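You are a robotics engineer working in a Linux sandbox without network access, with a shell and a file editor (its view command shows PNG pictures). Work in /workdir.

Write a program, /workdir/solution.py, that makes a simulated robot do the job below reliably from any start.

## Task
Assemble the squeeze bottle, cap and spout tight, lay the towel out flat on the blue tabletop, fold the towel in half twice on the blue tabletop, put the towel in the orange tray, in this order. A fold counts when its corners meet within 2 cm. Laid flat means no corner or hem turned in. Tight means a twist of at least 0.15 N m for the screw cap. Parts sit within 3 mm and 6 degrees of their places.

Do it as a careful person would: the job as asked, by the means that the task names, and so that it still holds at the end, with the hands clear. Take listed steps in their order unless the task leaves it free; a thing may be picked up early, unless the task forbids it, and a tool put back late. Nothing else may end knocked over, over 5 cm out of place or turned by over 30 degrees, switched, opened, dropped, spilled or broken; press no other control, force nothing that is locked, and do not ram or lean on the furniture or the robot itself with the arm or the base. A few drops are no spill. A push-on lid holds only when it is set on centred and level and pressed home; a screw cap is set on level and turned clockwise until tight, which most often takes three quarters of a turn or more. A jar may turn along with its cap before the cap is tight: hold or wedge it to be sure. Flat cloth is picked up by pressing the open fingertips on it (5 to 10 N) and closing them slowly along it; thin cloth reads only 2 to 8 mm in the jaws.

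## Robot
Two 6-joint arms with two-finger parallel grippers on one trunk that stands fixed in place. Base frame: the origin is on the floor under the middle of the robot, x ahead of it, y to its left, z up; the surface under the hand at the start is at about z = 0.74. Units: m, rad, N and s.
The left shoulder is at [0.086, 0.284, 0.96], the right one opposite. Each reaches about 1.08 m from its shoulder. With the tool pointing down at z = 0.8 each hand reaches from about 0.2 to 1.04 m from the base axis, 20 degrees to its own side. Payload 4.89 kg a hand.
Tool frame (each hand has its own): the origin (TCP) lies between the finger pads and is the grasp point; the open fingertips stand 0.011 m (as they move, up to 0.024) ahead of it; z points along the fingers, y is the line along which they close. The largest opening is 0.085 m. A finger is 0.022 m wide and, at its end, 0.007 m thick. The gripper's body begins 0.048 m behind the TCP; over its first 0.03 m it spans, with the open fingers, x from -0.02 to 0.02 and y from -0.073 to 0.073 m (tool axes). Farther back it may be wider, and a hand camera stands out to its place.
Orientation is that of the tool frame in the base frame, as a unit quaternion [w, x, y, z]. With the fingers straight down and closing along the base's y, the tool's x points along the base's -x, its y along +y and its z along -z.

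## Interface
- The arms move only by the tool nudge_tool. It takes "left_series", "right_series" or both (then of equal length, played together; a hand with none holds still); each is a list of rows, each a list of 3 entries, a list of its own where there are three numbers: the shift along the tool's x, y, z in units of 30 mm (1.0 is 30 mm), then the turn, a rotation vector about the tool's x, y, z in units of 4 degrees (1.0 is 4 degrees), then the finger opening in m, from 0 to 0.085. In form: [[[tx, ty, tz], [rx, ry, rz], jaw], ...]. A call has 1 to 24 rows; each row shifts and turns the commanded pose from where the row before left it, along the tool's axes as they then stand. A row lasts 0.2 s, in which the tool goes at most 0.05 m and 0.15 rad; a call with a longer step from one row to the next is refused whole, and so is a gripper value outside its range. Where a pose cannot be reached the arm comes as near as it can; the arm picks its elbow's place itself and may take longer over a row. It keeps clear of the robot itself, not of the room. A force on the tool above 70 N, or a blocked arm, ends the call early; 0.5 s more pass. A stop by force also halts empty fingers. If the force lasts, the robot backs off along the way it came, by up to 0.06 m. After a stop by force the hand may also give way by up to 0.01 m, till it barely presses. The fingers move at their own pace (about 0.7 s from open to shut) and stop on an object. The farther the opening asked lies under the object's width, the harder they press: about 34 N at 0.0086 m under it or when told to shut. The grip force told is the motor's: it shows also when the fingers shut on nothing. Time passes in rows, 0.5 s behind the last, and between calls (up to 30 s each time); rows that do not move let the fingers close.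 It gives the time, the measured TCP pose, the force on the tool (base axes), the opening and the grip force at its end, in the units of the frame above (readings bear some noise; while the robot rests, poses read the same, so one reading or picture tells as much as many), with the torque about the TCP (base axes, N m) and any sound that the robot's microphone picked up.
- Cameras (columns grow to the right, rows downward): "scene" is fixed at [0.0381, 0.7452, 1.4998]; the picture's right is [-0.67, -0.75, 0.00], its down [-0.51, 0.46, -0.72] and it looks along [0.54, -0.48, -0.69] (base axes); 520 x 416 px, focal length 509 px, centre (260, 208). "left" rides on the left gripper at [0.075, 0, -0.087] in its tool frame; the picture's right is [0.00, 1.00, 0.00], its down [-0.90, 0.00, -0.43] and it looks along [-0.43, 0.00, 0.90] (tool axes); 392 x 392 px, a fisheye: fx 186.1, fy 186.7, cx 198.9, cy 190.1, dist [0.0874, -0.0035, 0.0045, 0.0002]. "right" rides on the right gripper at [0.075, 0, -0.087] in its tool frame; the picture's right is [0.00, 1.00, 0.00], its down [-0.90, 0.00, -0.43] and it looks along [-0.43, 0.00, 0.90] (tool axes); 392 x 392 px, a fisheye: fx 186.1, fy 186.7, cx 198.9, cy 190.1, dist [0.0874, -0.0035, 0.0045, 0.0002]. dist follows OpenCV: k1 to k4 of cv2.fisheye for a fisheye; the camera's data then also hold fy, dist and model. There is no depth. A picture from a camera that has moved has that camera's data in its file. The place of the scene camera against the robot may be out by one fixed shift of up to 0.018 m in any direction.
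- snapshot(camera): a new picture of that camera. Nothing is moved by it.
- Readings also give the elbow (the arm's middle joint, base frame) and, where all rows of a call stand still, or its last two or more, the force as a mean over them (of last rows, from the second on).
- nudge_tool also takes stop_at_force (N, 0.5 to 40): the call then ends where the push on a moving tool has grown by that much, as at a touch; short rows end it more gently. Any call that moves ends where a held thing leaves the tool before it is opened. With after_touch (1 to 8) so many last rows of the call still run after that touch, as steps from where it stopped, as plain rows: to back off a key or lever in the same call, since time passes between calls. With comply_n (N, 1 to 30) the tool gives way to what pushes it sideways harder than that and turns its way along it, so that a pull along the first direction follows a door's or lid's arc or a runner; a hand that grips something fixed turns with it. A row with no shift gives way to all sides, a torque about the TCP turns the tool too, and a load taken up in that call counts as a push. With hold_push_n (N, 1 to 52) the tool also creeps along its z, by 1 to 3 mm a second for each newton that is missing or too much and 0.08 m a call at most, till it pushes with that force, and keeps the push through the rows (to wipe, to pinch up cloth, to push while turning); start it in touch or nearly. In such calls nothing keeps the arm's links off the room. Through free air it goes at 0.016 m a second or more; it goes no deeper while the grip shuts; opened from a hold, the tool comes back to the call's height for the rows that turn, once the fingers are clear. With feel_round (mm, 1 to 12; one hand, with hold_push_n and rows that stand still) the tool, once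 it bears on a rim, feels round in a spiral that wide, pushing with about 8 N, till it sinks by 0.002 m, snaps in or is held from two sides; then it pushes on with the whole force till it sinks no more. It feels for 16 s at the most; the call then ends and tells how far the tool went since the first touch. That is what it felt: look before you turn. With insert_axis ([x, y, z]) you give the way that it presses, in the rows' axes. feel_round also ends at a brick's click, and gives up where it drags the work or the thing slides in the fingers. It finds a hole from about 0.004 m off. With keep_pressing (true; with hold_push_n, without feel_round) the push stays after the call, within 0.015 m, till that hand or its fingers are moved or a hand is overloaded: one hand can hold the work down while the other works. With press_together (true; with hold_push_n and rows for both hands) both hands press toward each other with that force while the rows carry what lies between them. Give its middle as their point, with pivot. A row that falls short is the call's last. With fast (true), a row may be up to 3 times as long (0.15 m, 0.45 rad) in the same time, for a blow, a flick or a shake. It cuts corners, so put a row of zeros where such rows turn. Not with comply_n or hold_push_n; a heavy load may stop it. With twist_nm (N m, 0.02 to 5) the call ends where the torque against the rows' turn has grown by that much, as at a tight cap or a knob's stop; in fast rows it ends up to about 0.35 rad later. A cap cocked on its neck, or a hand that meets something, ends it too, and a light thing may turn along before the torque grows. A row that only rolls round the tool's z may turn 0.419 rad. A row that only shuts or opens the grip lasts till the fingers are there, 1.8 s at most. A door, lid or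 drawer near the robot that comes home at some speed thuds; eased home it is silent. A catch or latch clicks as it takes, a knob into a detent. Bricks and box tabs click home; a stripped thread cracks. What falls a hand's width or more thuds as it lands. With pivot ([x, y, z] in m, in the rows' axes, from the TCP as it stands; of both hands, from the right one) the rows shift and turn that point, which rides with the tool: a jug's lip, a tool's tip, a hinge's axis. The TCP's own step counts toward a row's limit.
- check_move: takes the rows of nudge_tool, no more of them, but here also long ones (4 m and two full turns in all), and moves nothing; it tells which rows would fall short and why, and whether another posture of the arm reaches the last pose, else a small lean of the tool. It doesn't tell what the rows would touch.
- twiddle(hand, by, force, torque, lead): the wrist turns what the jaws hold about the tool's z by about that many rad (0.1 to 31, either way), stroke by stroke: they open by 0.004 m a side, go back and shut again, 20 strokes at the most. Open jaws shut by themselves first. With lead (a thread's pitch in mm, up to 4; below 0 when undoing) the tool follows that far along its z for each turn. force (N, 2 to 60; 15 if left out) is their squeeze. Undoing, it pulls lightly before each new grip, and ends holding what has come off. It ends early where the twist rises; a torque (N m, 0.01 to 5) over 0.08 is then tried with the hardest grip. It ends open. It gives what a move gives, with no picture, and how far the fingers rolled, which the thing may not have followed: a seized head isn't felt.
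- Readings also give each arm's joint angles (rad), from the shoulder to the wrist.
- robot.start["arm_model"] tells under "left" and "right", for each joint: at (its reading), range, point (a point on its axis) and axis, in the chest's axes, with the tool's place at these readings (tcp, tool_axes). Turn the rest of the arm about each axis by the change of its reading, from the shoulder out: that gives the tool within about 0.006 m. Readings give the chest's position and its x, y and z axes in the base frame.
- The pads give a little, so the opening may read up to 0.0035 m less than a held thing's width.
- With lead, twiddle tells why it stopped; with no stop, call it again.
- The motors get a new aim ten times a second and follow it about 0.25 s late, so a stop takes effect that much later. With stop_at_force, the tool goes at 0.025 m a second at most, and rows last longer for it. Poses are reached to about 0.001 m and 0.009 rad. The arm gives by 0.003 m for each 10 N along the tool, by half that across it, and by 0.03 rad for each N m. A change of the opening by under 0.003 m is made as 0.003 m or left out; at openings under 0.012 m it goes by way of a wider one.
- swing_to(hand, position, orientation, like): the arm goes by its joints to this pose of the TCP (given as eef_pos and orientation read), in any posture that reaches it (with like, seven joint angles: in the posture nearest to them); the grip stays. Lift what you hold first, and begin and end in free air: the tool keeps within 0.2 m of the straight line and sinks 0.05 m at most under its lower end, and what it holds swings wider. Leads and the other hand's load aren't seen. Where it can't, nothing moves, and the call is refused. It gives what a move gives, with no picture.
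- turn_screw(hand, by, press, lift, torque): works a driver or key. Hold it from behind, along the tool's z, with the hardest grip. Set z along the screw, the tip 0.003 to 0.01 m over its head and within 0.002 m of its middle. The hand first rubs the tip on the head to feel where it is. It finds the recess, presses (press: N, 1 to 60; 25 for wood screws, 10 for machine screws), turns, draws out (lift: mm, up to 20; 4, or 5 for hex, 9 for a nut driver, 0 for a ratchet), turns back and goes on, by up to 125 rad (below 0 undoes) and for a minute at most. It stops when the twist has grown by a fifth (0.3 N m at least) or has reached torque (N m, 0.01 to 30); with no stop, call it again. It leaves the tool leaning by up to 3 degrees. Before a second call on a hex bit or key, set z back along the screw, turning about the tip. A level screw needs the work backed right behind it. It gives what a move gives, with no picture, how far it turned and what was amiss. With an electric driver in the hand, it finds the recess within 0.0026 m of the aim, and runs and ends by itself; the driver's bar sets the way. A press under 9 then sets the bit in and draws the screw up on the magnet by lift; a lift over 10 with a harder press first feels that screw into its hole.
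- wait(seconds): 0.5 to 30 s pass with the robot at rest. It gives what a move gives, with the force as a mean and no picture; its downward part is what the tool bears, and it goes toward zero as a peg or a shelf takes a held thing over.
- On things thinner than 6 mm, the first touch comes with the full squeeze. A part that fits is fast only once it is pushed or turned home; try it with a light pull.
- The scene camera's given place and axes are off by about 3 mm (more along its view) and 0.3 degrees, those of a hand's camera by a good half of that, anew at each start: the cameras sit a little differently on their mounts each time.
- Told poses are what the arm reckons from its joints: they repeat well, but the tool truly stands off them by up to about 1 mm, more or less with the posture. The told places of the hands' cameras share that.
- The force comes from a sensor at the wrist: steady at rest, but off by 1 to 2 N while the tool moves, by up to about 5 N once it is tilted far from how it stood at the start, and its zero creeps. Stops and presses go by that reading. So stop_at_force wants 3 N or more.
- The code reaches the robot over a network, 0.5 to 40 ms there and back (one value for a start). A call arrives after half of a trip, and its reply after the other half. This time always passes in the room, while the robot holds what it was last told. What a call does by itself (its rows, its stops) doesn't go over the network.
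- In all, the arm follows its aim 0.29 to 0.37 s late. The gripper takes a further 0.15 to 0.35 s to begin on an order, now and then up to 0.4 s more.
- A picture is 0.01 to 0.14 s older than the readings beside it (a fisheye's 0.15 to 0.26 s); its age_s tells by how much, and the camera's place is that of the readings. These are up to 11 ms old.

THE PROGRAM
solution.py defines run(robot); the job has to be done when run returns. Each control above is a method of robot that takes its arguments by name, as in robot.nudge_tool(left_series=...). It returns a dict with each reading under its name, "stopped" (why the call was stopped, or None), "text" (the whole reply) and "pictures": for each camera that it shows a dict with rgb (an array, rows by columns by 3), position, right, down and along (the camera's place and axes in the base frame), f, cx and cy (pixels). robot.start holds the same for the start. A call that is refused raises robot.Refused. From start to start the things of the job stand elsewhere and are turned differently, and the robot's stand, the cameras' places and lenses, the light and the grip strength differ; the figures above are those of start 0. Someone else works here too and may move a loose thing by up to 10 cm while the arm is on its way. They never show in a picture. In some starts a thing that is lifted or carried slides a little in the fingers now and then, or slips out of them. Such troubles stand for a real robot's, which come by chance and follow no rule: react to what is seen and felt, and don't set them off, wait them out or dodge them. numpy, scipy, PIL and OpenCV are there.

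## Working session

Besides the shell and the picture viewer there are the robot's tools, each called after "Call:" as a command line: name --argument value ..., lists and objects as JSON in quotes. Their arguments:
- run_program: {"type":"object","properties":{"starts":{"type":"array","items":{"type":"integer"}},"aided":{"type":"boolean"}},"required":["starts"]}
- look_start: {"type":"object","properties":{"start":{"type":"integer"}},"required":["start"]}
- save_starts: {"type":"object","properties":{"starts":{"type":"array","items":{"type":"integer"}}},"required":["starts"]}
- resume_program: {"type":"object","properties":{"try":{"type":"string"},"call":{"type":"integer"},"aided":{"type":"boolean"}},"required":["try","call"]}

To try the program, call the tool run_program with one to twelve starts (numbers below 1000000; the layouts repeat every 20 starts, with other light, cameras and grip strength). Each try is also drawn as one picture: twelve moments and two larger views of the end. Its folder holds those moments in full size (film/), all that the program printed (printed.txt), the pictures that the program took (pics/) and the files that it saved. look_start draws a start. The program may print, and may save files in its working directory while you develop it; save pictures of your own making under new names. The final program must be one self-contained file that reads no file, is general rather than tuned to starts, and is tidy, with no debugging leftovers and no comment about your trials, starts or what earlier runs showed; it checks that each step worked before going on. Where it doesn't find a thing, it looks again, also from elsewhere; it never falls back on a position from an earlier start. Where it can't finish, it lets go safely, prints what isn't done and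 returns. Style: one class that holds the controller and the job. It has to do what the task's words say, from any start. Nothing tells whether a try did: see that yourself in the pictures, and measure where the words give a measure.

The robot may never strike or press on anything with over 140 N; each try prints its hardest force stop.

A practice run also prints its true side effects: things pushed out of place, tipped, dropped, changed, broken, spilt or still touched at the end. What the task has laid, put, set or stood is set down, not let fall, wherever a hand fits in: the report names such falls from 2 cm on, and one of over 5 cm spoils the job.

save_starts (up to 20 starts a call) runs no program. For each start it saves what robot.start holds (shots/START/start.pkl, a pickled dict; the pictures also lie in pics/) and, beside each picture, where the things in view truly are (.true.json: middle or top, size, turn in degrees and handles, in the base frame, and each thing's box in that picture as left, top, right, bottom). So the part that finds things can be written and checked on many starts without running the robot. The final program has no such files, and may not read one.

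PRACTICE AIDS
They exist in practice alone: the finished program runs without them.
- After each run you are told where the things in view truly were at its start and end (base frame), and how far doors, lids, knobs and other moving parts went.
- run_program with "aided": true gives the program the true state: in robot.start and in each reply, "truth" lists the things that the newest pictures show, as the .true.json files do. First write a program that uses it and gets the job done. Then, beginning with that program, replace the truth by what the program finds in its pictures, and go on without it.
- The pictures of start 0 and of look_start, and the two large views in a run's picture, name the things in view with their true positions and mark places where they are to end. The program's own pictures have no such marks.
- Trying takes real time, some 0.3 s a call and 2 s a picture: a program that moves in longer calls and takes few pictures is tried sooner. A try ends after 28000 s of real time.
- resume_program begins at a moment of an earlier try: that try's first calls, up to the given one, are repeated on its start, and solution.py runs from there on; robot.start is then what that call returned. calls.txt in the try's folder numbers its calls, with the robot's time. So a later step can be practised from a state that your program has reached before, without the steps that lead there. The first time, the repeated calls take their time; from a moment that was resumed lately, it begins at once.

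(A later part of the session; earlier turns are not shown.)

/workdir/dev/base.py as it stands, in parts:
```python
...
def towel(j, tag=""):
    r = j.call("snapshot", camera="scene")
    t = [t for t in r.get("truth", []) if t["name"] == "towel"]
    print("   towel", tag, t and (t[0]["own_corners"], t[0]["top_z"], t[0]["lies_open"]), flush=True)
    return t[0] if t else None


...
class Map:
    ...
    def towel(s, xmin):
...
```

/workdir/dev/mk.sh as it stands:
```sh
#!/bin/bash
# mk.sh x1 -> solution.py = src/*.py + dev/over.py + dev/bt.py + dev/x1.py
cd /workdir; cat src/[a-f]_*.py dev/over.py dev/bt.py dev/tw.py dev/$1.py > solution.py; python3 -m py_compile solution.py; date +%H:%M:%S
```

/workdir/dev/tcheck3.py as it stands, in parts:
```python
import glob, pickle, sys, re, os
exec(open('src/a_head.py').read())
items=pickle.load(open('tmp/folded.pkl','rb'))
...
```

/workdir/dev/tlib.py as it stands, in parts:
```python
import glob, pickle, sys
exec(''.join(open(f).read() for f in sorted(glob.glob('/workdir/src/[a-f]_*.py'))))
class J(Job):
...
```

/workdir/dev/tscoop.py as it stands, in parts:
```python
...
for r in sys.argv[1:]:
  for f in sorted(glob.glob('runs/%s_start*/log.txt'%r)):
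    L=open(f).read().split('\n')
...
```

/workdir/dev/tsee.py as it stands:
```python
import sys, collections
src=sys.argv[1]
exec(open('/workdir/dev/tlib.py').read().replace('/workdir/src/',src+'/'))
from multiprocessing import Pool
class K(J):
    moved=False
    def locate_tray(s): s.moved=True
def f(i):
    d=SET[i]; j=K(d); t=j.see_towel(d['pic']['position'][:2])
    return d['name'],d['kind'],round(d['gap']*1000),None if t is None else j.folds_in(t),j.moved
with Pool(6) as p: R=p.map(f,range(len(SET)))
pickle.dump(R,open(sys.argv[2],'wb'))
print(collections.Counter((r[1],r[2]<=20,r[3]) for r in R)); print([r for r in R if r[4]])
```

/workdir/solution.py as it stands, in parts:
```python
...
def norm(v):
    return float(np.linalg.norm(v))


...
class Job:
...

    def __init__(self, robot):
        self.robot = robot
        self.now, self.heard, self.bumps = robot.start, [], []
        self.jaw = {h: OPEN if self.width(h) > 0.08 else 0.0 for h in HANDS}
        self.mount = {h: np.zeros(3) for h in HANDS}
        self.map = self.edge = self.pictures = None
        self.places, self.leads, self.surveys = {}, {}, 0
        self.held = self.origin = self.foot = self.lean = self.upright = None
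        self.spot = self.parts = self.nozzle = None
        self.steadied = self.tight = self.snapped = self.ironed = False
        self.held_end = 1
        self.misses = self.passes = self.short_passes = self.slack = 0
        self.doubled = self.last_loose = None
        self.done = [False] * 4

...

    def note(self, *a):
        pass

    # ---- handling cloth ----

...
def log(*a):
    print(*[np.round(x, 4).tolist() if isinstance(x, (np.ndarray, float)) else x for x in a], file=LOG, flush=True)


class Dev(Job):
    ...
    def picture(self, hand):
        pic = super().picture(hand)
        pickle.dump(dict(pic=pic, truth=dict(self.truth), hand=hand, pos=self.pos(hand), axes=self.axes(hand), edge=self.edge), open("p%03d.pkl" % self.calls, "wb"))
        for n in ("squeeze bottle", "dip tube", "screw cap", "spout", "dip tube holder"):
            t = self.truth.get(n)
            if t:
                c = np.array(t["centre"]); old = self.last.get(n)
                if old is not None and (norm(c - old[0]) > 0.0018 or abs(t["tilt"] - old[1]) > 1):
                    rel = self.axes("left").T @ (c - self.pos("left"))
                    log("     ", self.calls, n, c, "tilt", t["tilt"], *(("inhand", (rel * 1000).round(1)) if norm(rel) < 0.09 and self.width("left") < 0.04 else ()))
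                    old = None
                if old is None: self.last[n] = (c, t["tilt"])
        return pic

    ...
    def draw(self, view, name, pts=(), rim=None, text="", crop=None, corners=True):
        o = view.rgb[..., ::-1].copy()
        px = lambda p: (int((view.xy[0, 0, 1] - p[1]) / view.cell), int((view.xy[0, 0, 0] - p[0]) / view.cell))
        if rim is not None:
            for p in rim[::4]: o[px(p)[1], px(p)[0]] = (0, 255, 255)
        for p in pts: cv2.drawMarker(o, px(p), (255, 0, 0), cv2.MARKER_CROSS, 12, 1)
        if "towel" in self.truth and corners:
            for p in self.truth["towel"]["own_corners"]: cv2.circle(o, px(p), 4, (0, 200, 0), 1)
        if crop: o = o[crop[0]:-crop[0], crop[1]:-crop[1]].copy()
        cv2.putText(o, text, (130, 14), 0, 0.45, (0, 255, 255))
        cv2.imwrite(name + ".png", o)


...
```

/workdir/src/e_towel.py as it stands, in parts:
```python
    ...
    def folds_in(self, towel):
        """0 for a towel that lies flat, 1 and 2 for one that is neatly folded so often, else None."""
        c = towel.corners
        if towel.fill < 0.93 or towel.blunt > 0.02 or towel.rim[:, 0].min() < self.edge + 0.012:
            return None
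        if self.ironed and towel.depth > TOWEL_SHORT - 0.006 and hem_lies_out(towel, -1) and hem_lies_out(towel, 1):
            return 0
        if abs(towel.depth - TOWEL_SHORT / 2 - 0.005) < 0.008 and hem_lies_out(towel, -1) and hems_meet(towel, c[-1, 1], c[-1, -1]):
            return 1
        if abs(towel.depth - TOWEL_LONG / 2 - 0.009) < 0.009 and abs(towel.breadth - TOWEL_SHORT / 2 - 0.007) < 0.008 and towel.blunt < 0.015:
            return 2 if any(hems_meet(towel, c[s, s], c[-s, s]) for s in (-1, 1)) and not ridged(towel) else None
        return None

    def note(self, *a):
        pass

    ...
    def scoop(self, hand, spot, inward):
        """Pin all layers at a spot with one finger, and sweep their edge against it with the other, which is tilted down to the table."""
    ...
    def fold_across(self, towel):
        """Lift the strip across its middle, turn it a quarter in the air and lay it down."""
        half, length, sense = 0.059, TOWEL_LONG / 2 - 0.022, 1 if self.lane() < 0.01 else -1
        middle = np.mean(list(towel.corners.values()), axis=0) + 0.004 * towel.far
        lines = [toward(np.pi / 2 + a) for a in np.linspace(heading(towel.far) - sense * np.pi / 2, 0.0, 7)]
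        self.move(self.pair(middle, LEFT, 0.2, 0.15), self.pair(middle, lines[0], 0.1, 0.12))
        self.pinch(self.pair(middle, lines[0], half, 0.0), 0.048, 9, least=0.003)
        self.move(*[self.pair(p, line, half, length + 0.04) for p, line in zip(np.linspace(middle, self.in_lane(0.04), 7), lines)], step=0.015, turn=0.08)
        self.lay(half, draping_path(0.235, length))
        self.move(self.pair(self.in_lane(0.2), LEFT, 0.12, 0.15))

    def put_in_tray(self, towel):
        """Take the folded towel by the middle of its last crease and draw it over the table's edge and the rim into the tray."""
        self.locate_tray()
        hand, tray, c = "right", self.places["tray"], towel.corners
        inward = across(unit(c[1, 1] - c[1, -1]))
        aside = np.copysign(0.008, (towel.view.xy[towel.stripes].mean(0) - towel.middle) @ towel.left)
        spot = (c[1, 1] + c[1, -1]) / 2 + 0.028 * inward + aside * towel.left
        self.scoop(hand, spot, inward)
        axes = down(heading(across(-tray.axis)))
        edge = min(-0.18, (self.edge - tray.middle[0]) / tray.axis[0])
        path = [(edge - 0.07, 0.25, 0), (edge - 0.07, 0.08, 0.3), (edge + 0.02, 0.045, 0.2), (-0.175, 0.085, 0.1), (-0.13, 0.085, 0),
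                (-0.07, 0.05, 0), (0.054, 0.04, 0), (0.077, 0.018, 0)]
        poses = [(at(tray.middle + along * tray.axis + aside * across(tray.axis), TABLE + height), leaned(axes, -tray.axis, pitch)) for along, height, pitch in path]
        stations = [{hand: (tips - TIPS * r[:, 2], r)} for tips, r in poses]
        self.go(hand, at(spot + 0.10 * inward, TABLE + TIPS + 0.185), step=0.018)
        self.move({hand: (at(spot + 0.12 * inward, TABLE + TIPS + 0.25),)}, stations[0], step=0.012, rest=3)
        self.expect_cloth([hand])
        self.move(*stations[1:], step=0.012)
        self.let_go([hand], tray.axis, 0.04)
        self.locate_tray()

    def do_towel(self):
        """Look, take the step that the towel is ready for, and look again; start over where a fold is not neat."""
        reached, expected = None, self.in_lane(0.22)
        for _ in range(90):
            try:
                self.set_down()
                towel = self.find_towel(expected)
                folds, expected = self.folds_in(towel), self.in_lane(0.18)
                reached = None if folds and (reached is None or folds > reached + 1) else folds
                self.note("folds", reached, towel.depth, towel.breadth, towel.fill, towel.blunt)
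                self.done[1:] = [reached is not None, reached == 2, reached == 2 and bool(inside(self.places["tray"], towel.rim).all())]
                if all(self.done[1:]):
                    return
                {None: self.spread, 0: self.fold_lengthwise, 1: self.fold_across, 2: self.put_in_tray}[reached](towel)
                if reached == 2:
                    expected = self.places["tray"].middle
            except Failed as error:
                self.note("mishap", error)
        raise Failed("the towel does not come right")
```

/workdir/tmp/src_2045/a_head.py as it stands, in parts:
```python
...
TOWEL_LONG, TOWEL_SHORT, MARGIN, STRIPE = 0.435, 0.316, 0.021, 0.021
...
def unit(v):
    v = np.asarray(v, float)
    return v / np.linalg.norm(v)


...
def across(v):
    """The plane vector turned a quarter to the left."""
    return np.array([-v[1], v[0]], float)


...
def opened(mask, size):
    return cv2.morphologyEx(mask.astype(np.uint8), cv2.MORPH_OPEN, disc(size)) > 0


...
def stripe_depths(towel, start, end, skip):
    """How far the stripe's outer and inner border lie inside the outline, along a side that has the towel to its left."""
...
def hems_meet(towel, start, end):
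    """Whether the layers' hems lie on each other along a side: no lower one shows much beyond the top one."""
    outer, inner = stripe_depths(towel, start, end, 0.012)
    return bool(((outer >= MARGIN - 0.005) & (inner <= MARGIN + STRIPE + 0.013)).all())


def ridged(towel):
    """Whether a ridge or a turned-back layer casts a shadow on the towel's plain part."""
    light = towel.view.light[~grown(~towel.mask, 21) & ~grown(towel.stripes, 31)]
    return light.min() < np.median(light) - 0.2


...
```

```bash
cd /workdir && cat > dev/tcarry.py <<'EOF'
# odd corner after each carry: along (toward crease +) and aside (toward hem side +)
import glob,re,sys,ast,numpy as np
for r in sys.argv[1:]:
  for f in sorted(glob.glob('runs/%s_start*/log.txt'%r)):
    L=open(f).read().split('\n'); src=open(f.replace('log.txt','solution.py')).read()
    m=re.search(r'aside = np.copysign\(([0-9.]+)',src)
    for i,l in enumerate(L):
        if ' scooped ' in l and 'mishap' not in L[i+2]:
            pre=[x for x in L[:i] if x.startswith('see')][-1]; post=[x for x in L[i:] if x.startswith('see')][:1]
            if not post or '[[' not in post[0] or '[[' not in pre: continue
            import pickle
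            n=int(post[0].split()[1]); d=pickle.load(open(f.replace('log.txt','p%03d.pkl'%n),'rb')); t=d['truth']['towel']
            own=np.array(t['own_corners']); mid=np.array(t['centre'][:2]); s=np.sign(own[:,1].mean()-mid[1])
            a=np.array(ast.literal_eval(pre[pre.index('[['):]),float); b=(own-own.mean(0))*1000
            a-=np.median(a,0); b-=np.median(b,0); top=a[:,2].argmax(); k=np.linalg.norm((b-a)[:,:2],axis=1).argmax()
            print(f[5:-8].replace('_start','_'),m and m.group(1),'hem',int(s),'order',np.argsort(-a[:,2]).tolist(),'odd',k,((b-a)[k,:2]*[1,s]).round().astype(int).tolist(),L[i].split()[-1],L[i+1].split()[-1], 'hemoff %.3f'%((np.median(own[:,1])-d['truth']['tray']['top'][1])*s))
EOF
python3 dev/tcarry.py 049 050 055 060 065 066 081
```

```text
049_101 None hem -1 order [3, 2, 1, 0] odd 3 [-3, -13] 0.0071 0.0036 hemoff 0.067
049_102 None hem -1 order [3, 2, 1, 0] odd 3 [1, -4] 0.0073 0.004 hemoff 0.070
049_104 None hem -1 order [3, 2, 1, 0] odd 3 [5, -12] 0.0065 0.0041 hemoff 0.071
049_105 None hem -1 order [3, 2, 1, 0] odd 3 [0, -17] 0.0043 0.0036 hemoff 0.057
049_107 None hem -1 order [3, 2, 1, 0] odd 0 [1, 4] 0.0043 0.0041 hemoff 0.077
049_108 None hem -1 order [3, 2, 1, 0] odd 3 [1, -31] 0.0044 0.004 hemoff 0.073
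049_119 None hem -1 order [3, 2, 1, 0] odd 3 [-2, -5] 0.006 0.0036 hemoff 0.065
050_200 None hem -1 order [3, 1, 2, 0] odd 2 [4, 2] 0.0065 0.0036 hemoff 0.065
050_201 None hem -1 order [3, 2, 1, 0] odd 3 [-2, -4] 0.0064 0.0039 hemoff 0.073
050_202 None hem -1 order [3, 2, 1, 0] odd 3 [8, -6] 0.0102 0.009 hemoff 0.087
050_209 None hem -1 order [3, 2, 1, 0] odd 1 [1, 7] 0.0045 0.0038 hemoff 0.074
055_300 0.008 hem 1 order [3, 1, 0, 2] odd 1 [2, 5] 0.0061 0.0035 hemoff 0.072
055_303 0.008 hem 1 order [0, 1, 2, 3] odd 0 [19, 32] 0.0067 0.0035 hemoff 0.064
055_303 0.008 hem 1 order [0, 1, 2, 3] odd 0 [2, 6] 0.0067 0.004 hemoff 0.080
055_306 0.008 hem -1 order [0, 1, 2, 3] odd 0 [59, -2] 0.0044 0.004 hemoff 0.077
055_308 0.008 hem 1 order [1, 0, 3, 2] odd 3 [1, 3] 0.0068 0.0037 hemoff 0.074
055_309 0.008 hem 1 order [0, 1, 2, 3] odd 3 [-4, -3] 0.0079 0.0035 hemoff 0.080
055_310 0.008 hem 1 order [0, 1, 2, 3] odd 3 [-3, -2] 0.0065 0.004 hemoff 0.079
055_313 0.008 hem -1 order [0, 1, 2, 3] odd 1 [0, 4] 0.0044 0.0039 hemoff 0.072
055_314 0.008 hem 1 order [0, 1, 2, 3] odd 3 [-4, -4] 0.0065 0.0037 hemoff 0.085
055_315 0.008 hem -1 order [3, 2, 1, 0] odd 3 [-3, -6] 0.0044 0.004 hemoff 0.085
055_318 0.008 hem -1 order [3, 2, 1, 0] odd 2 [4, 4] 0.0076 0.0036 hemoff 0.071
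060_341 0.008 hem -1 order [2, 3, 0, 1] odd 0 [-1, 2] 0.0064 0.0039 hemoff 0.085
060_342 0.008 hem -1 order [3, 2, 1, 0] odd 3 [-6, -8] 0.004 0.0036 hemoff 0.089
060_346 0.008 hem -1 order [0, 1, 2, 3] odd 0 [-1, -2] 0.004 0.0036 hemoff 0.072
060_347 0.008 hem -1 order [0, 1, 2, 3] odd 0 [15, 13] 0.0076 0.004 hemoff 0.079
060_353 0.008 hem -1 order [2, 3, 0, 1] odd 2 [11, 4] 0.0076 0.004 hemoff 0.078
060_356 0.008 hem 1 order [1, 0, 2, 3] odd 0 [26, 25] 0.0051 0.0043 hemoff 0.073
060_356 0.008 hem 1 order [1, 0, 3, 2] odd 2 [-3, -3] 0.0082 0.0039 hemoff 0.074
060_359 0.008 hem -1 order [3, 2, 1, 0] odd 0 [-4, -2] 0.0064 0.0036 hemoff 0.075
065_408 0.008 hem 1 order [0, 1, 2, 3] odd 0 [15, 15] 0.0048 0.004 hemoff 0.066
065_411 0.008 hem 1 order [0, 1, 2, 3] odd 3 [-2, -1] 0.004 0.0035 hemoff 0.082
065_413 0.008 hem -1 order [3, 2, 1, 0] odd 0 [3, 5] 0.0063 0.0053 hemoff 0.076
065_432 0.008 hem -1 order [3, 2, 1, 0] odd 2 [5, 5] 0.0069 0.0036 hemoff 0.082
066_480 0.008 hem 1 order [0, 1, 2, 3] odd 0 [3, 4] 0.0061 0.0036 hemoff 0.085
066_481 0.008 hem -1 order [0, 1, 2, 3] odd 1 [52, -20] 0.0036 0.0036 hemoff 0.091
066_489 0.008 hem 1 order [1, 0, 2, 3] odd 3 [-3, -2] 0.0067 0.0036 hemoff 0.085
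066_490 0.008 hem 1 order [0, 1, 2, 3] odd 3 [-3, -4] 0.004 0.0036 hemoff 0.080
066_490 0.008 hem 1 order [0, 1, 2, 3] odd 2 [-52, 5] 0.01 0.0092 hemoff 0.046
066_491 0.008 hem 1 order [0, 1, 2, 3] odd 3 [-5, -7] 0.0076 0.0037 hemoff 0.082
066_492 0.008 hem -1 order [3, 2, 1, 0] odd 1 [3, 6] 0.0063 0.0036 hemoff 0.080
066_494 0.008 hem 1 order [2, 3, 0, 1] odd 2 [-1, -2] 0.0049 0.0041 hemoff 0.074
066_495 0.008 hem -1 order [1, 0, 2, 3] odd 3 [4, 6] 0.0068 0.0037 hemoff 0.077
066_498 0.008 hem -1 order [3, 2, 1, 0] odd 2 [1, 3] 0.0064 0.0036 hemoff 0.075
066_499 0.008 hem -1 order [2, 0, 3, 1] odd 1 [-1, -4] 0.0041 0.0041 hemoff 0.077
081_500 0.008 hem 1 order [0, 1, 2, 3] odd 0 [19, 27] 0.0057 0.0036 hemoff 0.078
081_501 0.008 hem -1 order [3, 1, 2, 0] odd 0 [-4, -3] 0.0062 0.0031 hemoff 0.080
081_502 0.008 hem -1 order [3, 2, 1, 0] odd 0 [-4, -1] 0.0066 0.0038 hemoff 0.074
081_508 0.008 hem 1 order [0, 1, 2, 3] odd 3 [-5, -5] 0.0067 0.004 hemoff 0.081
081_511 0.008 hem 1 order [0, 1, 2, 3] odd 0 [19, 21] 0.0064 0.0036 hemoff 0.082
081_513 0.008 hem -1 order [3, 2, 1, 0] odd 1 [2, 3] 0.0044 0.004 hemoff 0.081
081_528 0.008 hem 1 order [0, 1, 2, 3] odd 0 [-2, -1] 0.0043 0.0035 hemoff 0.077
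```

```bash
cd /workdir && python3 - <<'EOF'
p='src/e_towel.py'; s=open(p).read()
def rep(a,b):
    global s
    assert s.count(a)==1,(s.count(a),a)
    s=s.replace(a,b)
rep('''        if abs(towel.depth - TOWEL_LONG / 2 - 0.009) < 0.009 and abs(towel.breadth - TOWEL_SHORT / 2 - 0.007) < 0.008 and towel.blunt < 0.015:
            return 2 if any(hems_meet(towel, c[s, s], c[-s, s]) for s in (-1, 1)) and not ridged(towel) else None
''','''        if abs(towel.depth - TOWEL_LONG / 2 - 0.009) < 0.009 and abs(towel.breadth - TOWEL_SHORT / 2 - 0.007) < 0.008:
            square = towel.blunt < 0.014 and towel.fill > 0.958 and not ridged(towel)
            return 2 if square and any(hems_meet(towel, c[s, s], c[-s, s]) for s in (-1, 1)) else None
''')
rep('0.048, 9, least=0.003)','0.048, 9, least=0.0028)')
rep('''        aside = np.copysign(0.008, (towel.view.xy[towel.stripes].mean(0) - towel.middle) @ towel.left)
        spot = (c[1, 1] + c[1, -1]) / 2 + 0.028 * inward + aside * towel.left
        self.scoop(hand, spot, inward)
''','''        aside = np.copysign(0.004, (towel.view.xy[towel.stripes].mean(0) - towel.middle) @ towel.left)
        spot = (c[1, 1] + c[1, -1]) / 2 + (0.028, 0.032, 0.025)[self.misses % 3] * inward + aside * towel.left
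        self.misses += 1
        self.scoop(hand, spot, inward)
        self.misses = 0
''')
rep('''                self.note("mishap", error)
''','''                self.note("mishap", error)
                print("Looking again:", error)
''')
open(p,'w').write(s)
p='src/d_bottle.py'; s=open(p).read()
rep('''                self.note("mishap", error)
''','''                self.note("mishap", error)
                print("Looking again:", error)
''')
open(p,'w').write(s)
p='src/a_head.py'; s=open(p).read()
rep('''    outer, inner = stripe_depths(towel, start, end, 0.012)
    return bool(((outer >= MARGIN - 0.005) & (inner <= MARGIN + STRIPE + 0.013)).all())
''','''    outer, inner = stripe_depths(towel, start, end, 0.012)
    red = (towel.view.xy[opened(towel.view.red & towel.mask, 3)] - start) @ across(unit(end - start))
    return bool(((outer >= MARGIN - 0.005) & (inner <= MARGIN + STRIPE + 0.013)).all() and (red < MARGIN + STRIPE + 0.016).all())
''')
open(p,'w').write(s)
EOF
python3 dev/tsee.py /workdir/src tmp/c.pkl; python3 -c "
import pickle
a={x[0]:x for x in pickle.load(open('/workdir/tmp/b.pkl','rb'))};b=pickle.load(open('/workdir/tmp/c.pkl','rb'))
print([(a[y[0]][:4],y[3]) for y in b if y[0] in a and a[y[0]][3]!=y[3]]); print([y[:4] for y in b if y[0] not in a and y[1]!='flat' and (y[3] is None or y[2]>20)])"
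```

```text
Counter({('flat', True, 0): 229, ('strip', True, 1): 158, ('fold', True, 2): 122, ('fold', False, None): 68, ('flat', True, None): 59, ('fold', True, None): 19, ('fold', False, 2): 6, ('strip', False, 1): 5, ('strip', False, None): 4, ('strip', True, None): 3})
[]
[(('032_2:015', 'fold', 48, 2), None), (('050_210:098', 'fold', 17, 2), None), (('055_317:259', 'fold', 14, 2), None), (('060_342:212', 'fold', 14, 2), None), (('066_481:324', 'fold', 23, 2), None)]
[('081_500:150', 'fold', 38, None), ('081_511:117', 'fold', 39, None), ('081_512:139', 'fold', 19, None), ('081_521:102', 'strip', 9, None), ('081_531:096', 'fold', 28, None), ('081_531:106', 'fold', 59, None)]
```

```bash
cd /workdir && cat > dev/final.py <<'EOF'
import glob,re,ast,collections
s=''.join(open(f).read() for f in sorted(glob.glob('/workdir/src/[a-f]_*.py')))
s=s.replace('''    def note(self, *a):
        pass

''','')
s=re.sub(r'^ *self\.note\(.*\)\n','',s,flags=re.M)
s=re.sub(r'\n\n\n(    # ----)',r'\n\n\1',s)
s=re.sub(r'([^\n])\n(    # ----)',r'\1\n\n\2',s)
assert 'note(' not in s
open('/workdir/solution.py','w').write(s)
t=ast.parse(s); used=collections.Counter()
for n in ast.walk(t):
    if isinstance(n,ast.Name) and isinstance(n.ctx,ast.Load): used[n.id]+=1
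    if isinstance(n,ast.Attribute) and isinstance(n.ctx,ast.Load): used[n.attr]+=1
for n in ast.walk(t):
    if isinstance(n,ast.FunctionDef) and not used[n.name] and n.name!='__init__': print('unused def',n.name)
    if isinstance(n,ast.Name) and isinstance(n.ctx,ast.Store) and not used[n.id] and n.id!='_': print('unused name',n.id,n.lineno)
    if isinstance(n,ast.Attribute) and isinstance(n.ctx,ast.Store) and not used[n.attr]: print('unused attr',n.attr,n.lineno)
print(len(s.split('\n')),'lines; longest',max(map(len,s.split('\n'))))
EOF
python3 dev/final.py; python3 -m py_compile solution.py; python3 -m pyflakes solution.py 2>&1 | head; grep -n "^    # ----" -B2 -A1 solution.py | head -60; cp -r src tmp/src_2120
```

```text
1570 lines; longest 171
python3.13: No module named pyflakes
560-        self.done = [False] * 4
561-
562:    # ---- readings and motion ----
563-
--
685-        return np.array([0.40, SIDE[hand] * 0.52, TABLE + 0.30]), down(), OPEN
686-
687:    # ---- the table as a whole ----
688-
--
828-        return None
829-
830:    # ---- finding the bottle and its parts ----
831-
--
913-            self.leads["bottle"] = [solution[:2]]
914-
915:    # ---- handling them ----
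916-
--
1076-        self.free_bottle()
1077-
1078:    # ---- assembling the bottle ----
1079-
--
1195-            raise Failed("the bottle does not come together")
1196-
1197:    # ---- seeing the towel ----
1198-
--
1245-        return None
1246-
1247:    # ---- handling cloth ----
1248-
--
1367-            self.let_go(holding, (0, 0))
1368-
1369:    # ---- laying the towel out ----
1370-
--
1476-            self.rise(TABLE + 0.1)
1477-
1478:    # ---- folding and stowing ----
1479-
--
1542-        raise Failed("the towel does not come right")
1543-
1544:    # ---- the whole job ----
1545-
```

```bash
cd /workdir && cp solution.py tmp/final_082.py
```

```text
(no output)
```

Call:
run_program --starts '[1003,1004,1005,1006,1007,1009,1010,1014,1015,1016,1017,1019]'

```text
start 1003: the program ran to its end; ended at 802 s after 306 calls; force stops 0; side effects: none; picture: runs/082_start1003/film.png
truly, at the start (base frame, m): squeeze bottle middle [0.677, 0.298, 0.804], turned -96.0 degrees; dip tube middle [0.717, 0.455, 0.806], turned -117.0 degrees; screw cap middle [0.815, 0.508, 0.752], turned 92.0 degrees; spout middle [0.688, 0.408, 0.806], turned -117.0 degrees; towel middle [0.629, 0.038, 0.758], its own corners [[0.582, -0.04, 0.741], [0.655, -0.084, 0.741], [0.624, 0.163, 0.741], [0.553, 0.177, 0.741]], 27% lying open; blue tabletop top [0.72, 0.05, 0.74], turned 90.0 degrees; tray top [0.61, -0.315, 0.744], turned -90.0 degrees; dip tube holder middle [0.706, 0.433, 0.765], turned -117.0 degrees
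truly, at the end (base frame, m): squeeze bottle middle [0.526, 0.453, 0.804], turned -109.0 degrees; screw cap middle [0.526, 0.453, 0.867], turned -44.0 degrees; spout middle [0.534, 0.453, 0.895], turned -1.0 degrees; towel middle [0.609, -0.31, 0.748], its own corners [[0.507, -0.23, 0.75], [0.506, -0.231, 0.748], [0.506, -0.233, 0.747], [0.507, -0.238, 0.745]], 26% lying open; blue tabletop top [0.72, 0.05, 0.74], turned 90.0 degrees; tray top [0.61, -0.315, 0.744], turned -90.0 degrees; orange tray middle [0.61, -0.315, 0.757], turned -90.0 degrees; stoppers carton middle [0.87, -0.4, 0.767], turned -84.0 degrees; washed medium beaker middle [0.978, -0.3, 0.787], turned -77.0 degrees; ph strips carton middle [0.84, -0.55, 0.755], turned -87.0 degrees; washed large beaker middle [0.99, -0.41, 0.796], turned -66.0 degrees; washed medium beaker middle [0.99, -0.21, 0.787], turned -88.0 degrees; dip tube holder middle [0.706, 0.433, 0.765], turned -117.0 degrees; washed small beaker middle [0.978, -0.12, 0.776], turned -99.0 degrees
Looking again: the cap is not fairly in the fingers
Looking again: the towel is not in the fingers
Looking again: the towel is not in the fingers
Looking again: the layers are not evenly in the fingers
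The job is done.

start 1004: the program ran to its end; ended at 609 s after 248 calls; force stops 0; side effects: none; picture: runs/082_start1004/film.png
truly, at the start (base frame, m): squeeze bottle middle [0.379, 0.202, 0.804], turned -117.0 degrees; dip tube middle [0.682, 0.395, 0.806], turned -114.0 degrees; screw cap middle [0.503, 0.467, 0.752], turned -27.0 degrees; spout middle [0.657, 0.347, 0.806], turned -114.0 degrees; towel middle [0.626, 0.058, 0.757], its own corners [[0.571, -0.016, 0.741], [0.641, -0.055, 0.749], [0.626, 0.189, 0.741], [0.561, 0.201, 0.741]], 26% lying open; blue tabletop top [0.67, 0.05, 0.74], turned 90.0 degrees; tray top [0.56, -0.315, 0.744], turned -90.0 degrees; dip tube holder middle [0.673, 0.373, 0.765], turned -114.0 degrees; orange tray middle [0.56, -0.315, 0.757], turned -90.0 degrees
truly, at the end (base frame, m): squeeze bottle middle [0.38, 0.439, 0.804], turned -111.0 degrees; screw cap middle [0.38, 0.439, 0.867], turned -62.0 degrees; spout middle [0.389, 0.437, 0.896], turned -8.0 degrees; towel middle [0.553, -0.309, 0.748], its own corners [[0.453, -0.225, 0.749], [0.452, -0.234, 0.748], [0.453, -0.228, 0.747], [0.453, -0.228, 0.745]], 26% lying open; blue tabletop top [0.67, 0.05, 0.74], turned 90.0 degrees; tray top [0.56, -0.315, 0.744], turned -90.0 degrees; orange tray middle [0.56, -0.315, 0.757], turned -90.0 degrees; stoppers carton middle [0.82, -0.4, 0.767], turned -84.0 degrees; washed medium beaker middle [0.928, -0.3, 0.787], turned -77.0 degrees; ph strips carton middle [0.79, -0.55, 0.755], turned -87.0 degrees; washed large beaker middle [0.94, -0.41, 0.796], turned -66.0 degrees; dip tube holder middle [0.673, 0.373, 0.765], turned -114.0 degrees; washed medium beaker middle [0.94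, -0.21, 0.787], turned -88.0 degrees; washed small beaker middle [0.928, -0.12, 0.776], turned -99.0 degrees
The job is done.

start 1005: the program ran to its end; ended at 1183 s after 461 calls; force stops 0; side effects: none; picture: runs/082_start1005/film.png
truly, at the start (base frame, m): squeeze bottle middle [0.573, 0.496, 0.804], turned -69.0 degrees; dip tube middle [0.697, 0.352, 0.806], turned -124.0 degrees; screw cap middle [0.459, 0.248, 0.752], turned -114.0 degrees; spout middle [0.663, 0.309, 0.806], turned -124.0 degrees; towel middle [0.618, 0.1, 0.757], its own corners [[0.553, 0.05, 0.741], [0.592, -0.015, 0.741], [0.666, 0.214, 0.741], [0.573, 0.239, 0.741]], 30% lying open; blue tabletop top [0.67, 0.05, 0.74], turned 90.0 degrees; tray top [0.56, -0.315, 0.744], turned -90.0 degrees; dip tube holder middle [0.684, 0.332, 0.765], turned -124.0 degrees; lens tissues carton middle [0.79, 0.64, 0.757], turned -93.0 degrees
truly, at the end (base frame, m): squeeze bottle middle [0.472, 0.438, 0.804], turned -64.0 degrees; screw cap middle [0.472, 0.438, 0.867], turned -98.0 degrees; spout middle [0.48, 0.438, 0.896], turned -1.0 degrees; towel middle [0.548, -0.31, 0.748], its own corners [[0.443, -0.236, 0.749], [0.443, -0.237, 0.753], [0.449, -0.231, 0.745], [0.448, -0.232, 0.747]], 27% lying open; blue tabletop top [0.67, 0.05, 0.74], turned 90.0 degrees; tray top [0.56, -0.315, 0.744], turned -90.0 degrees; orange tray middle [0.56, -0.315, 0.757], turned -90.0 degrees; stoppers carton middle [0.82, -0.4, 0.767], turned -84.0 degrees; washed medium beaker middle [0.928, -0.3, 0.787], turned -77.0 degrees; ph strips carton middle [0.79, -0.55, 0.755], turned -87.0 degrees; washed large beaker middle [0.94, -0.41, 0.796], turned -66.0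 degrees; washed medium beaker middle [0.94, -0.21, 0.787], turned -88.0 degrees; dip tube holder middle [0.684, 0.332, 0.765], turned -124.0 degrees; washed small beaker middle [0.928, -0.12, 0.776], turned -99.0 degrees
Looking again: the cap is not fairly in the fingers
Looking again: the towel is not in the fingers
Looking again: the towel is not in the fingers
Looking again: the towel is not in the fingers
The job is done.

start 1006: the program ran to its end; ended at 602 s after 242 calls; force stops 0; side effects: none; picture: runs/082_start1006/film.png
truly, at the start (base frame, m): squeeze bottle middle [0.474, 0.227, 0.804], turned 119.0 degrees; dip tube middle [0.753, 0.202, 0.806], turned -101.0 degrees; screw cap middle [0.584, 0.212, 0.752], turned -165.0 degrees; spout middle [0.738, 0.15, 0.806], turned -101.0 degrees; towel middle [0.701, -0.038, 0.757], its own corners [[0.656, -0.115, 0.741], [0.723, -0.16, 0.741], [0.671, 0.067, 0.741], [0.623, 0.131, 0.741]], 30% lying open; blue tabletop top [0.72, -0.1, 0.74], turned 90.0 degrees; tray top [0.61, -0.465, 0.744], turned -90.0 degrees; dip tube holder middle [0.748, 0.179, 0.765], turned -101.0 degrees; orange tray middle [0.61, -0.465, 0.757], turned -90.0 degrees
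truly, at the end (base frame, m): squeeze bottle middle [0.522, 0.319, 0.804], turned 117.0 degrees; screw cap middle [0.522, 0.319, 0.867], turned 127.0 degrees; spout middle [0.53, 0.319, 0.896], turned 1.0 degrees; towel middle [0.599, -0.472, 0.748], its own corners [[0.499, -0.551, 0.745], [0.498, -0.546, 0.746], [0.495, -0.549, 0.747], [0.495, -0.548, 0.749]], 26% lying open; blue tabletop top [0.72, -0.1, 0.74], turned 90.0 degrees; tray top [0.61, -0.465, 0.744], turned -90.0 degrees; orange tray middle [0.61, -0.465, 0.757], turned -90.0 degrees; stoppers carton middle [0.87, -0.55, 0.767], turned -84.0 degrees; washed medium beaker middle [0.978, -0.45, 0.787], turned -77.0 degrees; ph strips carton middle [0.84, -0.7, 0.755], turned -87.0 degrees; washed large beaker middle [0.99, -0.56, 0.796], turned -66.0 degrees; washed medium beaker middle [0.99, -0.36, 0.787], turned -88.0 degrees; washed small beaker middle [0.978, -0.27, 0.776], turned -99.0 degrees
The job is done.

start 1007: the program ran to its end; ended at 1180 s after 491 calls; force stops 0; side effects: none; picture: runs/082_start1007/film.png
truly, at the start (base frame, m): squeeze bottle middle [0.511, 0.254, 0.804], turned -60.0 degrees; dip tube middle [0.602, 0.369, 0.806], turned -80.0 degrees; screw cap middle [0.508, 0.405, 0.752], turned -54.0 degrees; spout middle [0.608, 0.315, 0.806], turned -80.0 degrees; towel middle [0.502, 0.027, 0.758], its own corners [[0.456, -0.05, 0.741], [0.541, -0.086, 0.743], [0.49, 0.156, 0.741], [0.396, 0.106, 0.741]], 29% lying open; blue tabletop top [0.67, 0.0, 0.74], turned 90.0 degrees; tray top [0.56, -0.365, 0.744], turned -90.0 degrees; dip tube holder middle [0.606, 0.346, 0.765], turned -80.0 degrees; orange tray middle [0.56, -0.365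, 0.757], turned -90.0 degrees; lens tissues carton middle [0.79, 0.59, 0.757], turned -93.0 degrees; squeeze bottle leaflet middle [0.842, 0.21, 0.873], turned -90.0 degrees
truly, at the end (base frame, m): squeeze bottle middle [0.382, 0.383, 0.804], turned -60.0 degrees; screw cap middle [0.382, 0.383, 0.867], turned -23.0 degrees; spout middle [0.385, 0.375, 0.896], turned -71.0 degrees; towel middle [0.55, -0.371, 0.747], its own corners [[0.449, -0.449, 0.747], [0.449, -0.45, 0.745], [0.445, -0.447, 0.753], [0.447, -0.448, 0.747]], 26% lying open; blue tabletop top [0.67, 0.0, 0.74], turned 90.0 degrees; tray top [0.56, -0.365, 0.744], turned -90.0 degrees; orange tray middle [0.56, -0.365, 0.757], turned -90.0 degrees; stoppers carton middle [0.82, -0.45, 0.767], turned -84.0 degrees; dip tube holder middle [0.606, 0.346, 0.765], turned -80.0 degrees; washed medium beaker middle [0.928, -0.35, 0.787], turned -77.0 degrees; ph strips carton middle [0.79, -0.6, 0.755], turned -87.0 degrees; washed large beaker middle [0.94, -0.46, 0.796], turned -66.0 degrees; washed medium beaker middle [0.94, -0.26, 0.787], turned -88.0 degrees; washed small beaker middle [0.928, -0.17, 0.776], turned -99.0 degrees
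Looking again: the spout has not snapped in
Looking again: stopped in row 18 (left hand): the held thing left the tool; the commanded pose is now the measured one
Looking again: the towel is not in the fingers
The job is done.

start 1009: the program ran to its end; ended at 679 s after 289 calls; force stops 0; side effects: none; picture: runs/082_start1009/film.png
truly, at the start (base frame, m): squeeze bottle middle [0.759, 0.512, 0.804], turned 81.0 degrees; dip tube middle [0.654, 0.391, 0.806], turned -110.0 degrees; screw cap middle [0.613, 0.284, 0.752], turned 175.0 degrees; spout middle [0.632, 0.341, 0.806], turned -110.0 degrees; towel middle [0.557, 0.077, 0.758], its own corners [[0.477, 0.046, 0.741], [0.526, -0.022, 0.741], [0.611, 0.194, 0.741], [0.508, 0.22, 0.741]], 28% lying open; blue tabletop top [0.67, 0.05, 0.74], turned 90.0 degrees; tray top [0.56, -0.315, 0.744], turned -90.0 degrees; dip tube holder middle [0.646, 0.369, 0.765], turned -110.0 degrees; lens tissues carton middle [0.79, 0.64, 0.757], turned -93.0 degrees; squeeze bottle leaflet middle [0.877, 0.235, 0.873], turned -100.0 degrees; wash powder carton middle [0.93, 0.65, 0.82], turned -96.0 degrees; orange tray middle [0.56, -0.315, 0.757], turned -90.0 degrees
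truly, at the end (base frame, m): squeeze bottle middle [0.474, 0.435, 0.804], turned 91.0 degrees; screw cap middle [0.474, 0.435, 0.867], turned 153.0 degrees; spout middle [0.482, 0.435, 0.896], turned 0.0 degrees; towel middle [0.548, -0.319, 0.747], its own corners [[0.44, -0.249, 0.751], [0.442, -0.251, 0.75], [0.444, -0.247, 0.747], [0.445, -0.246, 0.745]], 26% lying open; blue tabletop top [0.67, 0.05, 0.74], turned 90.0 degrees; tray top [0.56, -0.315, 0.744], turned -90.0 degrees; orange tray middle [0.56, -0.315, 0.757], turned -90.0 degrees; stoppers carton middle [0.82, -0.4, 0.767], turned -84.0 degrees; washed medium beaker middle [0.928, -0.3, 0.787], turned -77.0 degrees; dip tube holder middle [0.646, 0.369, 0.765], turned -110.0 degrees; ph strips carton middle [0.79, -0.55, 0.755], turned -87.0 degrees; washed large beaker middle [0.94, -0.41, 0.796], turned -66.0 degrees; washed medium beaker middle [0.94, -0.21, 0.787], turned -88.0 degrees; washed small beaker middle [0.928, -0.12, 0.776], turned -99.0 degrees
Looking again: stopped in row 4 (left hand): it sank and bears again, or is held from two sides; the commanded pose is now the measured one
The job is done.

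start 1010: the program ran to its end; ended at 640 s after 267 calls; force stops 0; side effects: none; picture: runs/082_start1010/film.png
truly, at the start (base frame, m): squeeze bottle middle [0.512, 0.364, 0.804], turned -92.0 degrees; dip tube middle [0.74, 0.384, 0.806], turned -88.0 degrees; screw cap middle [0.547, 0.563, 0.752], turned -125.0 degrees; spout middle [0.738, 0.33, 0.806], turned -88.0 degrees; towel middle [0.538, 0.097, 0.758], its own corners [[0.479, 0.042, 0.741], [0.535, -0.025, 0.741], [0.548, 0.201, 0.741], [0.434, 0.189, 0.741]], 28% lying open; blue tabletop top [0.67, 0.1, 0.74], turned 90.0 degrees; tray top [0.56, -0.265, 0.744], turned -90.0 degrees; dip tube holder middle [0.741, 0.36, 0.765], turned -88.0 degrees; orange tray middle [0.56, -0.265, 0.757], turned -90.0 degrees; squeeze bottle leaflet middle [0.899, 0.335, 0.873], turned -88.0 degrees; lens tissues carton middle [0.79, 0.69, 0.757], turned -93.0 degrees
truly, at the end (base frame, m): squeeze bottle middle [0.444, 0.49, 0.804], turned -107.0 degrees; screw cap middle [0.444, 0.49, 0.867], turned -156.0 degrees; spout middle [0.452, 0.491, 0.896], turned 7.0 degrees; towel middle [0.555, -0.262, 0.747], its own corners [[0.453, -0.183, 0.75], [0.455, -0.185, 0.748], [0.454, -0.183, 0.746], [0.453, -0.184, 0.745]], 26% lying open; blue tabletop top [0.67, 0.1, 0.74], turned 90.0 degrees; tray top [0.56, -0.265, 0.744], turned -90.0 degrees; orange tray middle [0.56, -0.265, 0.757], turned -90.0 degrees; stoppers carton middle [0.82, -0.35, 0.767], turned -84.0 degrees; washed medium beaker middle [0.928, -0.25, 0.787], turned -77.0 degrees; ph strips carton middle [0.79, -0.5, 0.755], turned -87.0 degrees; washed large beaker middle [0.94, -0.36, 0.796], turned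 -66.0 degrees; washed medium beaker middle [0.94, -0.16, 0.787], turned -88.0 degrees; washed small beaker middle [0.928, -0.07, 0.776], turned -99.0 degrees
Looking again: the cap is not fairly in the fingers
The job is done.

start 1014: the program ran to its end; ended at 649 s after 254 calls; force stops 0; side effects: none; picture: runs/082_start1014/film.png
truly, at the start (base frame, m): squeeze bottle middle [0.553, 0.513, 0.804], turned -150.0 degrees; dip tube middle [0.71, 0.377, 0.806], turned -89.0 degrees; screw cap middle [0.5, 0.3, 0.752], turned 158.0 degrees; spout middle [0.707, 0.323, 0.806], turned -89.0 degrees; towel middle [0.548, 0.145, 0.758], its own corners [[0.51, 0.069, 0.741], [0.589, 0.033, 0.741], [0.523, 0.255, 0.741], [0.436, 0.195, 0.741]], 29% lying open; blue tabletop top [0.67, 0.1, 0.74], turned 90.0 degrees; tray top [0.56, -0.265, 0.744], turned -90.0 degrees; dip tube holder middle [0.711, 0.353, 0.765], turned -89.0 degrees; orange tray middle [0.56, -0.265, 0.757], turned -90.0 degrees
truly, at the end (base frame, m): squeeze bottle middle [0.472, 0.483, 0.804], turned -166.0 degrees; screw cap middle [0.472, 0.483, 0.867], turned 137.0 degrees; spout middle [0.481, 0.482, 0.896], turned -1.0 degrees; towel middle [0.554, -0.266, 0.748], its own corners [[0.448, -0.189, 0.75], [0.449, -0.196, 0.749], [0.45, -0.191, 0.747], [0.45, -0.194, 0.745]], 27% lying open; blue tabletop top [0.67, 0.1, 0.74], turned 90.0 degrees; tray top [0.56, -0.265, 0.744], turned -90.0 degrees; orange tray middle [0.56, -0.265, 0.757], turned -90.0 degrees; stoppers carton middle [0.82, -0.35, 0.767], turned -84.0 degrees; washed medium beaker middle [0.928, -0.25, 0.787], turned -77.0 degrees; ph strips carton middle [0.79, -0.5, 0.755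], turned -87.0 degrees; washed large beaker middle [0.94, -0.36, 0.796], turned -66.0 degrees; washed medium beaker middle [0.94, -0.16, 0.787], turned -88.0 degrees; washed small beaker middle [0.928, -0.07, 0.776], turned -99.0 degrees; dip tube holder middle [0.711, 0.353, 0.765], turned -89.0 degrees
The job is done.

start 1015: the program ran to its end; ended at 4009 s after 1368 calls; force stops 0; side effects: none; picture: runs/082_start1015/film.png
truly, at the start (base frame, m): squeeze bottle middle [0.523, 0.213, 0.804], turned -120.0 degrees; dip tube middle [0.766, 0.285, 0.806], turned -106.0 degrees; screw cap middle [0.563, 0.328, 0.752], turned 133.0 degrees; spout middle [0.747, 0.234, 0.806], turned -106.0 degrees; towel middle [0.645, -0.003, 0.761], its own corners [[0.583, -0.047, 0.741], [0.634, -0.113, 0.741], [0.64, 0.101, 0.741], [0.62, 0.107, 0.742]], 24% lying open; blue tabletop top [0.72, 0.0, 0.74], turned 90.0 degrees; tray top [0.61, -0.365, 0.744], turned -90.0 degrees; dip tube holder middle [0.759, 0.262, 0.765], turned -106.0 degrees; orange tray middle [0.61, -0.365, 0.757], turned -90.0 degrees; lens tissues carton middle [0.84, 0.59, 0.757], turned -93.0 degrees
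truly, at the end (base frame, m): squeeze bottle middle [0.525, 0.449, 0.804], turned -119.0 degrees; screw cap middle [0.525, 0.449, 0.867], turned 118.0 degrees; spout middle [0.533, 0.448, 0.896], turned -1.0 degrees; towel middle [0.526, -0.018, 0.743], its own corners [[0.45, -0.234, 0.75], [0.453, -0.236, 0.744], [0.459, 0.2, 0.744], [0.451, 0.198, 0.744]], 52% lying open; blue tabletop top [0.72, 0.0, 0.74], turned 90.0 degrees; tray top [0.61, -0.365, 0.744], turned -90.0 degrees; dip tube holder middle [0.759, 0.261, 0.765], turned -107.0 degrees; orange tray middle [0.61, -0.365, 0.757], turned -90.0 degrees; squeeze bottle leaflet middle [0.915, 0.169, 0.873], turned -88.0 degrees; stoppers carton middle [0.87, -0.45, 0.767], turned -84.0 degrees
Looking again: the layers are not evenly in the fingers
Stopped: the towel does not come right
Not done: folding the towel, putting the towel in the tray

start 1016: the program ran to its end; ended at 622 s after 253 calls; force stops 0; side effects: none; picture: runs/082_start1016/film.png
truly, at the start (base frame, m): squeeze bottle middle [0.542, 0.478, 0.804], turned 86.0 degrees; dip tube middle [0.705, 0.335, 0.806], turned -99.0 degrees; screw cap middle [0.521, 0.327, 0.752], turned 121.0 degrees; spout middle [0.693, 0.281, 0.806], turned -99.0 degrees; towel middle [0.616, 0.048, 0.759], its own corners [[0.533, 0.008, 0.741], [0.573, -0.058, 0.741], [0.649, 0.158, 0.741], [0.578, 0.179, 0.741]], 27% lying open; blue tabletop top [0.67, 0.05, 0.74], turned 90.0 degrees; tray top [0.56, -0.315, 0.744], turned -90.0 degrees; dip tube holder middle [0.701, 0.311, 0.765], turned -99.0 degrees; orange tray middle [0.56, -0.315, 0.757], turned -90.0 degrees
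truly, at the end (base frame, m): squeeze bottle middle [0.542, 0.478, 0.804], turned 87.0 degrees; screw cap middle [0.542, 0.478, 0.867], turned 21.0 degrees; spout middle [0.551, 0.479, 0.896], turned 1.0 degrees; towel middle [0.554, -0.314, 0.748], its own corners [[0.452, -0.236, 0.749], [0.449, -0.24, 0.748], [0.451, -0.24, 0.746], [0.45, -0.242, 0.745]], 26% lying open; blue tabletop top [0.67, 0.05, 0.74], turned 90.0 degrees; tray top [0.56, -0.315, 0.744], turned -90.0 degrees; orange tray middle [0.56, -0.315, 0.757], turned -90.0 degrees; stoppers carton middle [0.82, -0.4, 0.767], turned -84.0 degrees; washed medium beaker middle [0.928, -0.3, 0.787], turned -77.0 degrees; ph strips carton middle [0.79, -0.55, 0.755], turned -87.0 degrees; washed large beaker middle [0.94, -0.41, 0.796], turned -66.0 degrees; washed medium beaker middle [0.94, -0.21, 0.787], turned -88.0 degrees; washed small beaker middle [0.928, -0.12, 0.776], turned -99.0 degrees
Looking again: the cap is not fairly in the fingers
The job is done.

start 1017: the program ran to its end; ended at 2778 s after 1074 calls; force stops 0; side effects: none; picture: runs/082_start1017/film.png
truly, at the start (base frame, m): squeeze bottle middle [0.404, 0.158, 0.804], turned -83.0 degrees; dip tube middle [0.75, 0.197, 0.806], turned -86.0 degrees; screw cap middle [0.536, 0.298, 0.752], turned -101.0 degrees; spout middle [0.749, 0.142, 0.806], turned -86.0 degrees; towel middle [0.577, -0.051, 0.756], its own corners [[0.504, -0.088, 0.741], [0.537, -0.158, 0.746], [0.626, 0.059, 0.741], [0.597, 0.099, 0.741]], 26% lying open; blue tabletop top [0.67, -0.1, 0.74], turned 90.0 degrees; tray top [0.56, -0.465, 0.744], turned -90.0 degrees; dip tube holder middle [0.751, 0.173, 0.765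], turned -86.0 degrees; squeeze bottle leaflet middle [0.907, 0.15, 0.873], turned -91.0 degrees; lens tissues carton middle [0.79, 0.49, 0.757], turned -93.0 degrees; orange tray middle [0.56, -0.465, 0.757], turned -90.0 degrees; wash powder carton middle [0.93, 0.5, 0.82], turned -96.0 degrees; washed small beaker middle [0.928, -0.27, 0.776], turned -99.0 degrees
truly, at the end (base frame, m): squeeze bottle middle [0.445, 0.387, 0.804], turned -81.0 degrees; screw cap middle [0.445, 0.387, 0.867], turned -41.0 degrees; spout middle [0.454, 0.385, 0.896], turned -12.0 degrees; towel middle [0.549, -0.467, 0.747], its own corners [[0.442, -0.538, 0.746], [0.445, -0.538, 0.745], [0.441, -0.537, 0.755], [0.441, -0.537, 0.748]], 26% lying open; blue tabletop top [0.67, -0.1, 0.74], turned 90.0 degrees; tray top [0.56, -0.465, 0.744], turned -90.0 degrees; orange tray middle [0.56, -0.465, 0.757], turned -90.0 degrees; stoppers carton middle [0.82, -0.55, 0.767], turned -84.0 degrees; washed medium beaker middle [0.928, -0.45, 0.787], turned -77.0 degrees; ph strips carton middle [0.79, -0.7, 0.755], turned -87.0 degrees; washed large beaker middle [0.94, -0.56, 0.796], turned -66.0 degrees; washed medium beaker middle [0.94, -0.36, 0.787], turned -88.0 degrees; washed small beaker middle [0.928, -0.27, 0.776], turned -99.0 degrees
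Looking again: the cap is not fairly in the fingers
Looking again: the towel is not in the fingers
Looking again: a pose is out of reach
Looking again: the towel is not in the fingers
Looking again: a pose is out of reach
Looking again: stopped in row 8 (left hand): the held thing left the tool; the commanded pose is now the measured one
Looking again: a pose is out of reach
Looking again: stopped in row 8 (left hand): the held thing left the tool; the commanded pose is now the measured one
The job is done.

start 1019: the program ran to its end; ended at 2034 s after 764 calls; force stops 0; side effects: none; picture: runs/082_start1019/film.png
truly, at the start (base frame, m): squeeze bottle middle [0.539, 0.102, 0.804], turned -130.0 degrees; dip tube middle [0.756, 0.256, 0.806], turned -60.0 degrees; screw cap middle [0.916, 0.267, 0.752], turned -115.0 degrees; spout middle [0.78, 0.207, 0.806], turned -60.0 degrees; towel middle [0.704, -0.059, 0.757], its own corners [[0.633, -0.117, 0.741], [0.701, -0.177, 0.741], [0.711, 0.067, 0.741], [0.67, 0.088, 0.741]], 26% lying open; blue tabletop top [0.82, -0.1, 0.74], turned 90.0 degrees; tray top [0.71, -0.465, 0.744], turned -90.0 degrees; dip tube holder middle [0.769, 0.235, 0.765], turned -60.0 degrees
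truly, at the end (base frame, m): squeeze bottle middle [0.617, 0.286, 0.804], turned -130.0 degrees; screw cap middle [0.617, 0.286, 0.867], turned -123.0 degrees; spout middle [0.625, 0.284, 0.896], turned -12.0 degrees; towel middle [0.707, -0.465, 0.747], its own corners [[0.596, -0.531, 0.751], [0.599, -0.525, 0.755], [0.602, -0.538, 0.745], [0.6, -0.537, 0.746]], 26% lying open; blue tabletop top [0.82, -0.1, 0.74], turned 90.0 degrees; tray top [0.71, -0.465, 0.744], turned -90.0 degrees; orange tray middle [0.71, -0.465, 0.757], turned -90.0 degrees; stoppers carton middle [0.97, -0.55, 0.767], turned -84.0 degrees; washed medium beaker middle [1.078, -0.45, 0.787], turned -77.0 degrees; ph strips carton middle [0.94, -0.7, 0.755], turned -87.0 degrees; washed large beaker middle [1.09, -0.56, 0.796], turned -66.0 degrees; washed medium beaker middle [1.09, -0.36, 0.787], turned -88.0 degrees; washed small beaker middle [1.078, -0.27, 0.776], turned -99.0 degrees
Looking again: stopped in row 7 (left hand): the held thing left the tool; the commanded pose is now the measured one
Looking again: a pose is out of reach
Looking again: a pose is out of reach
Looking again: a pose is out of reach
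Looking again: a pose is out of reach
Looking again: a pose is out of reach
Looking again: a pose is out of reach
Looking again: the towel is not in the fingers
Looking again: the towel is not in the fingers
Looking again: a pose is out of reach
Looking again: a pose is out of reach
Looking again: a pose is out of reach
The job is done.
```

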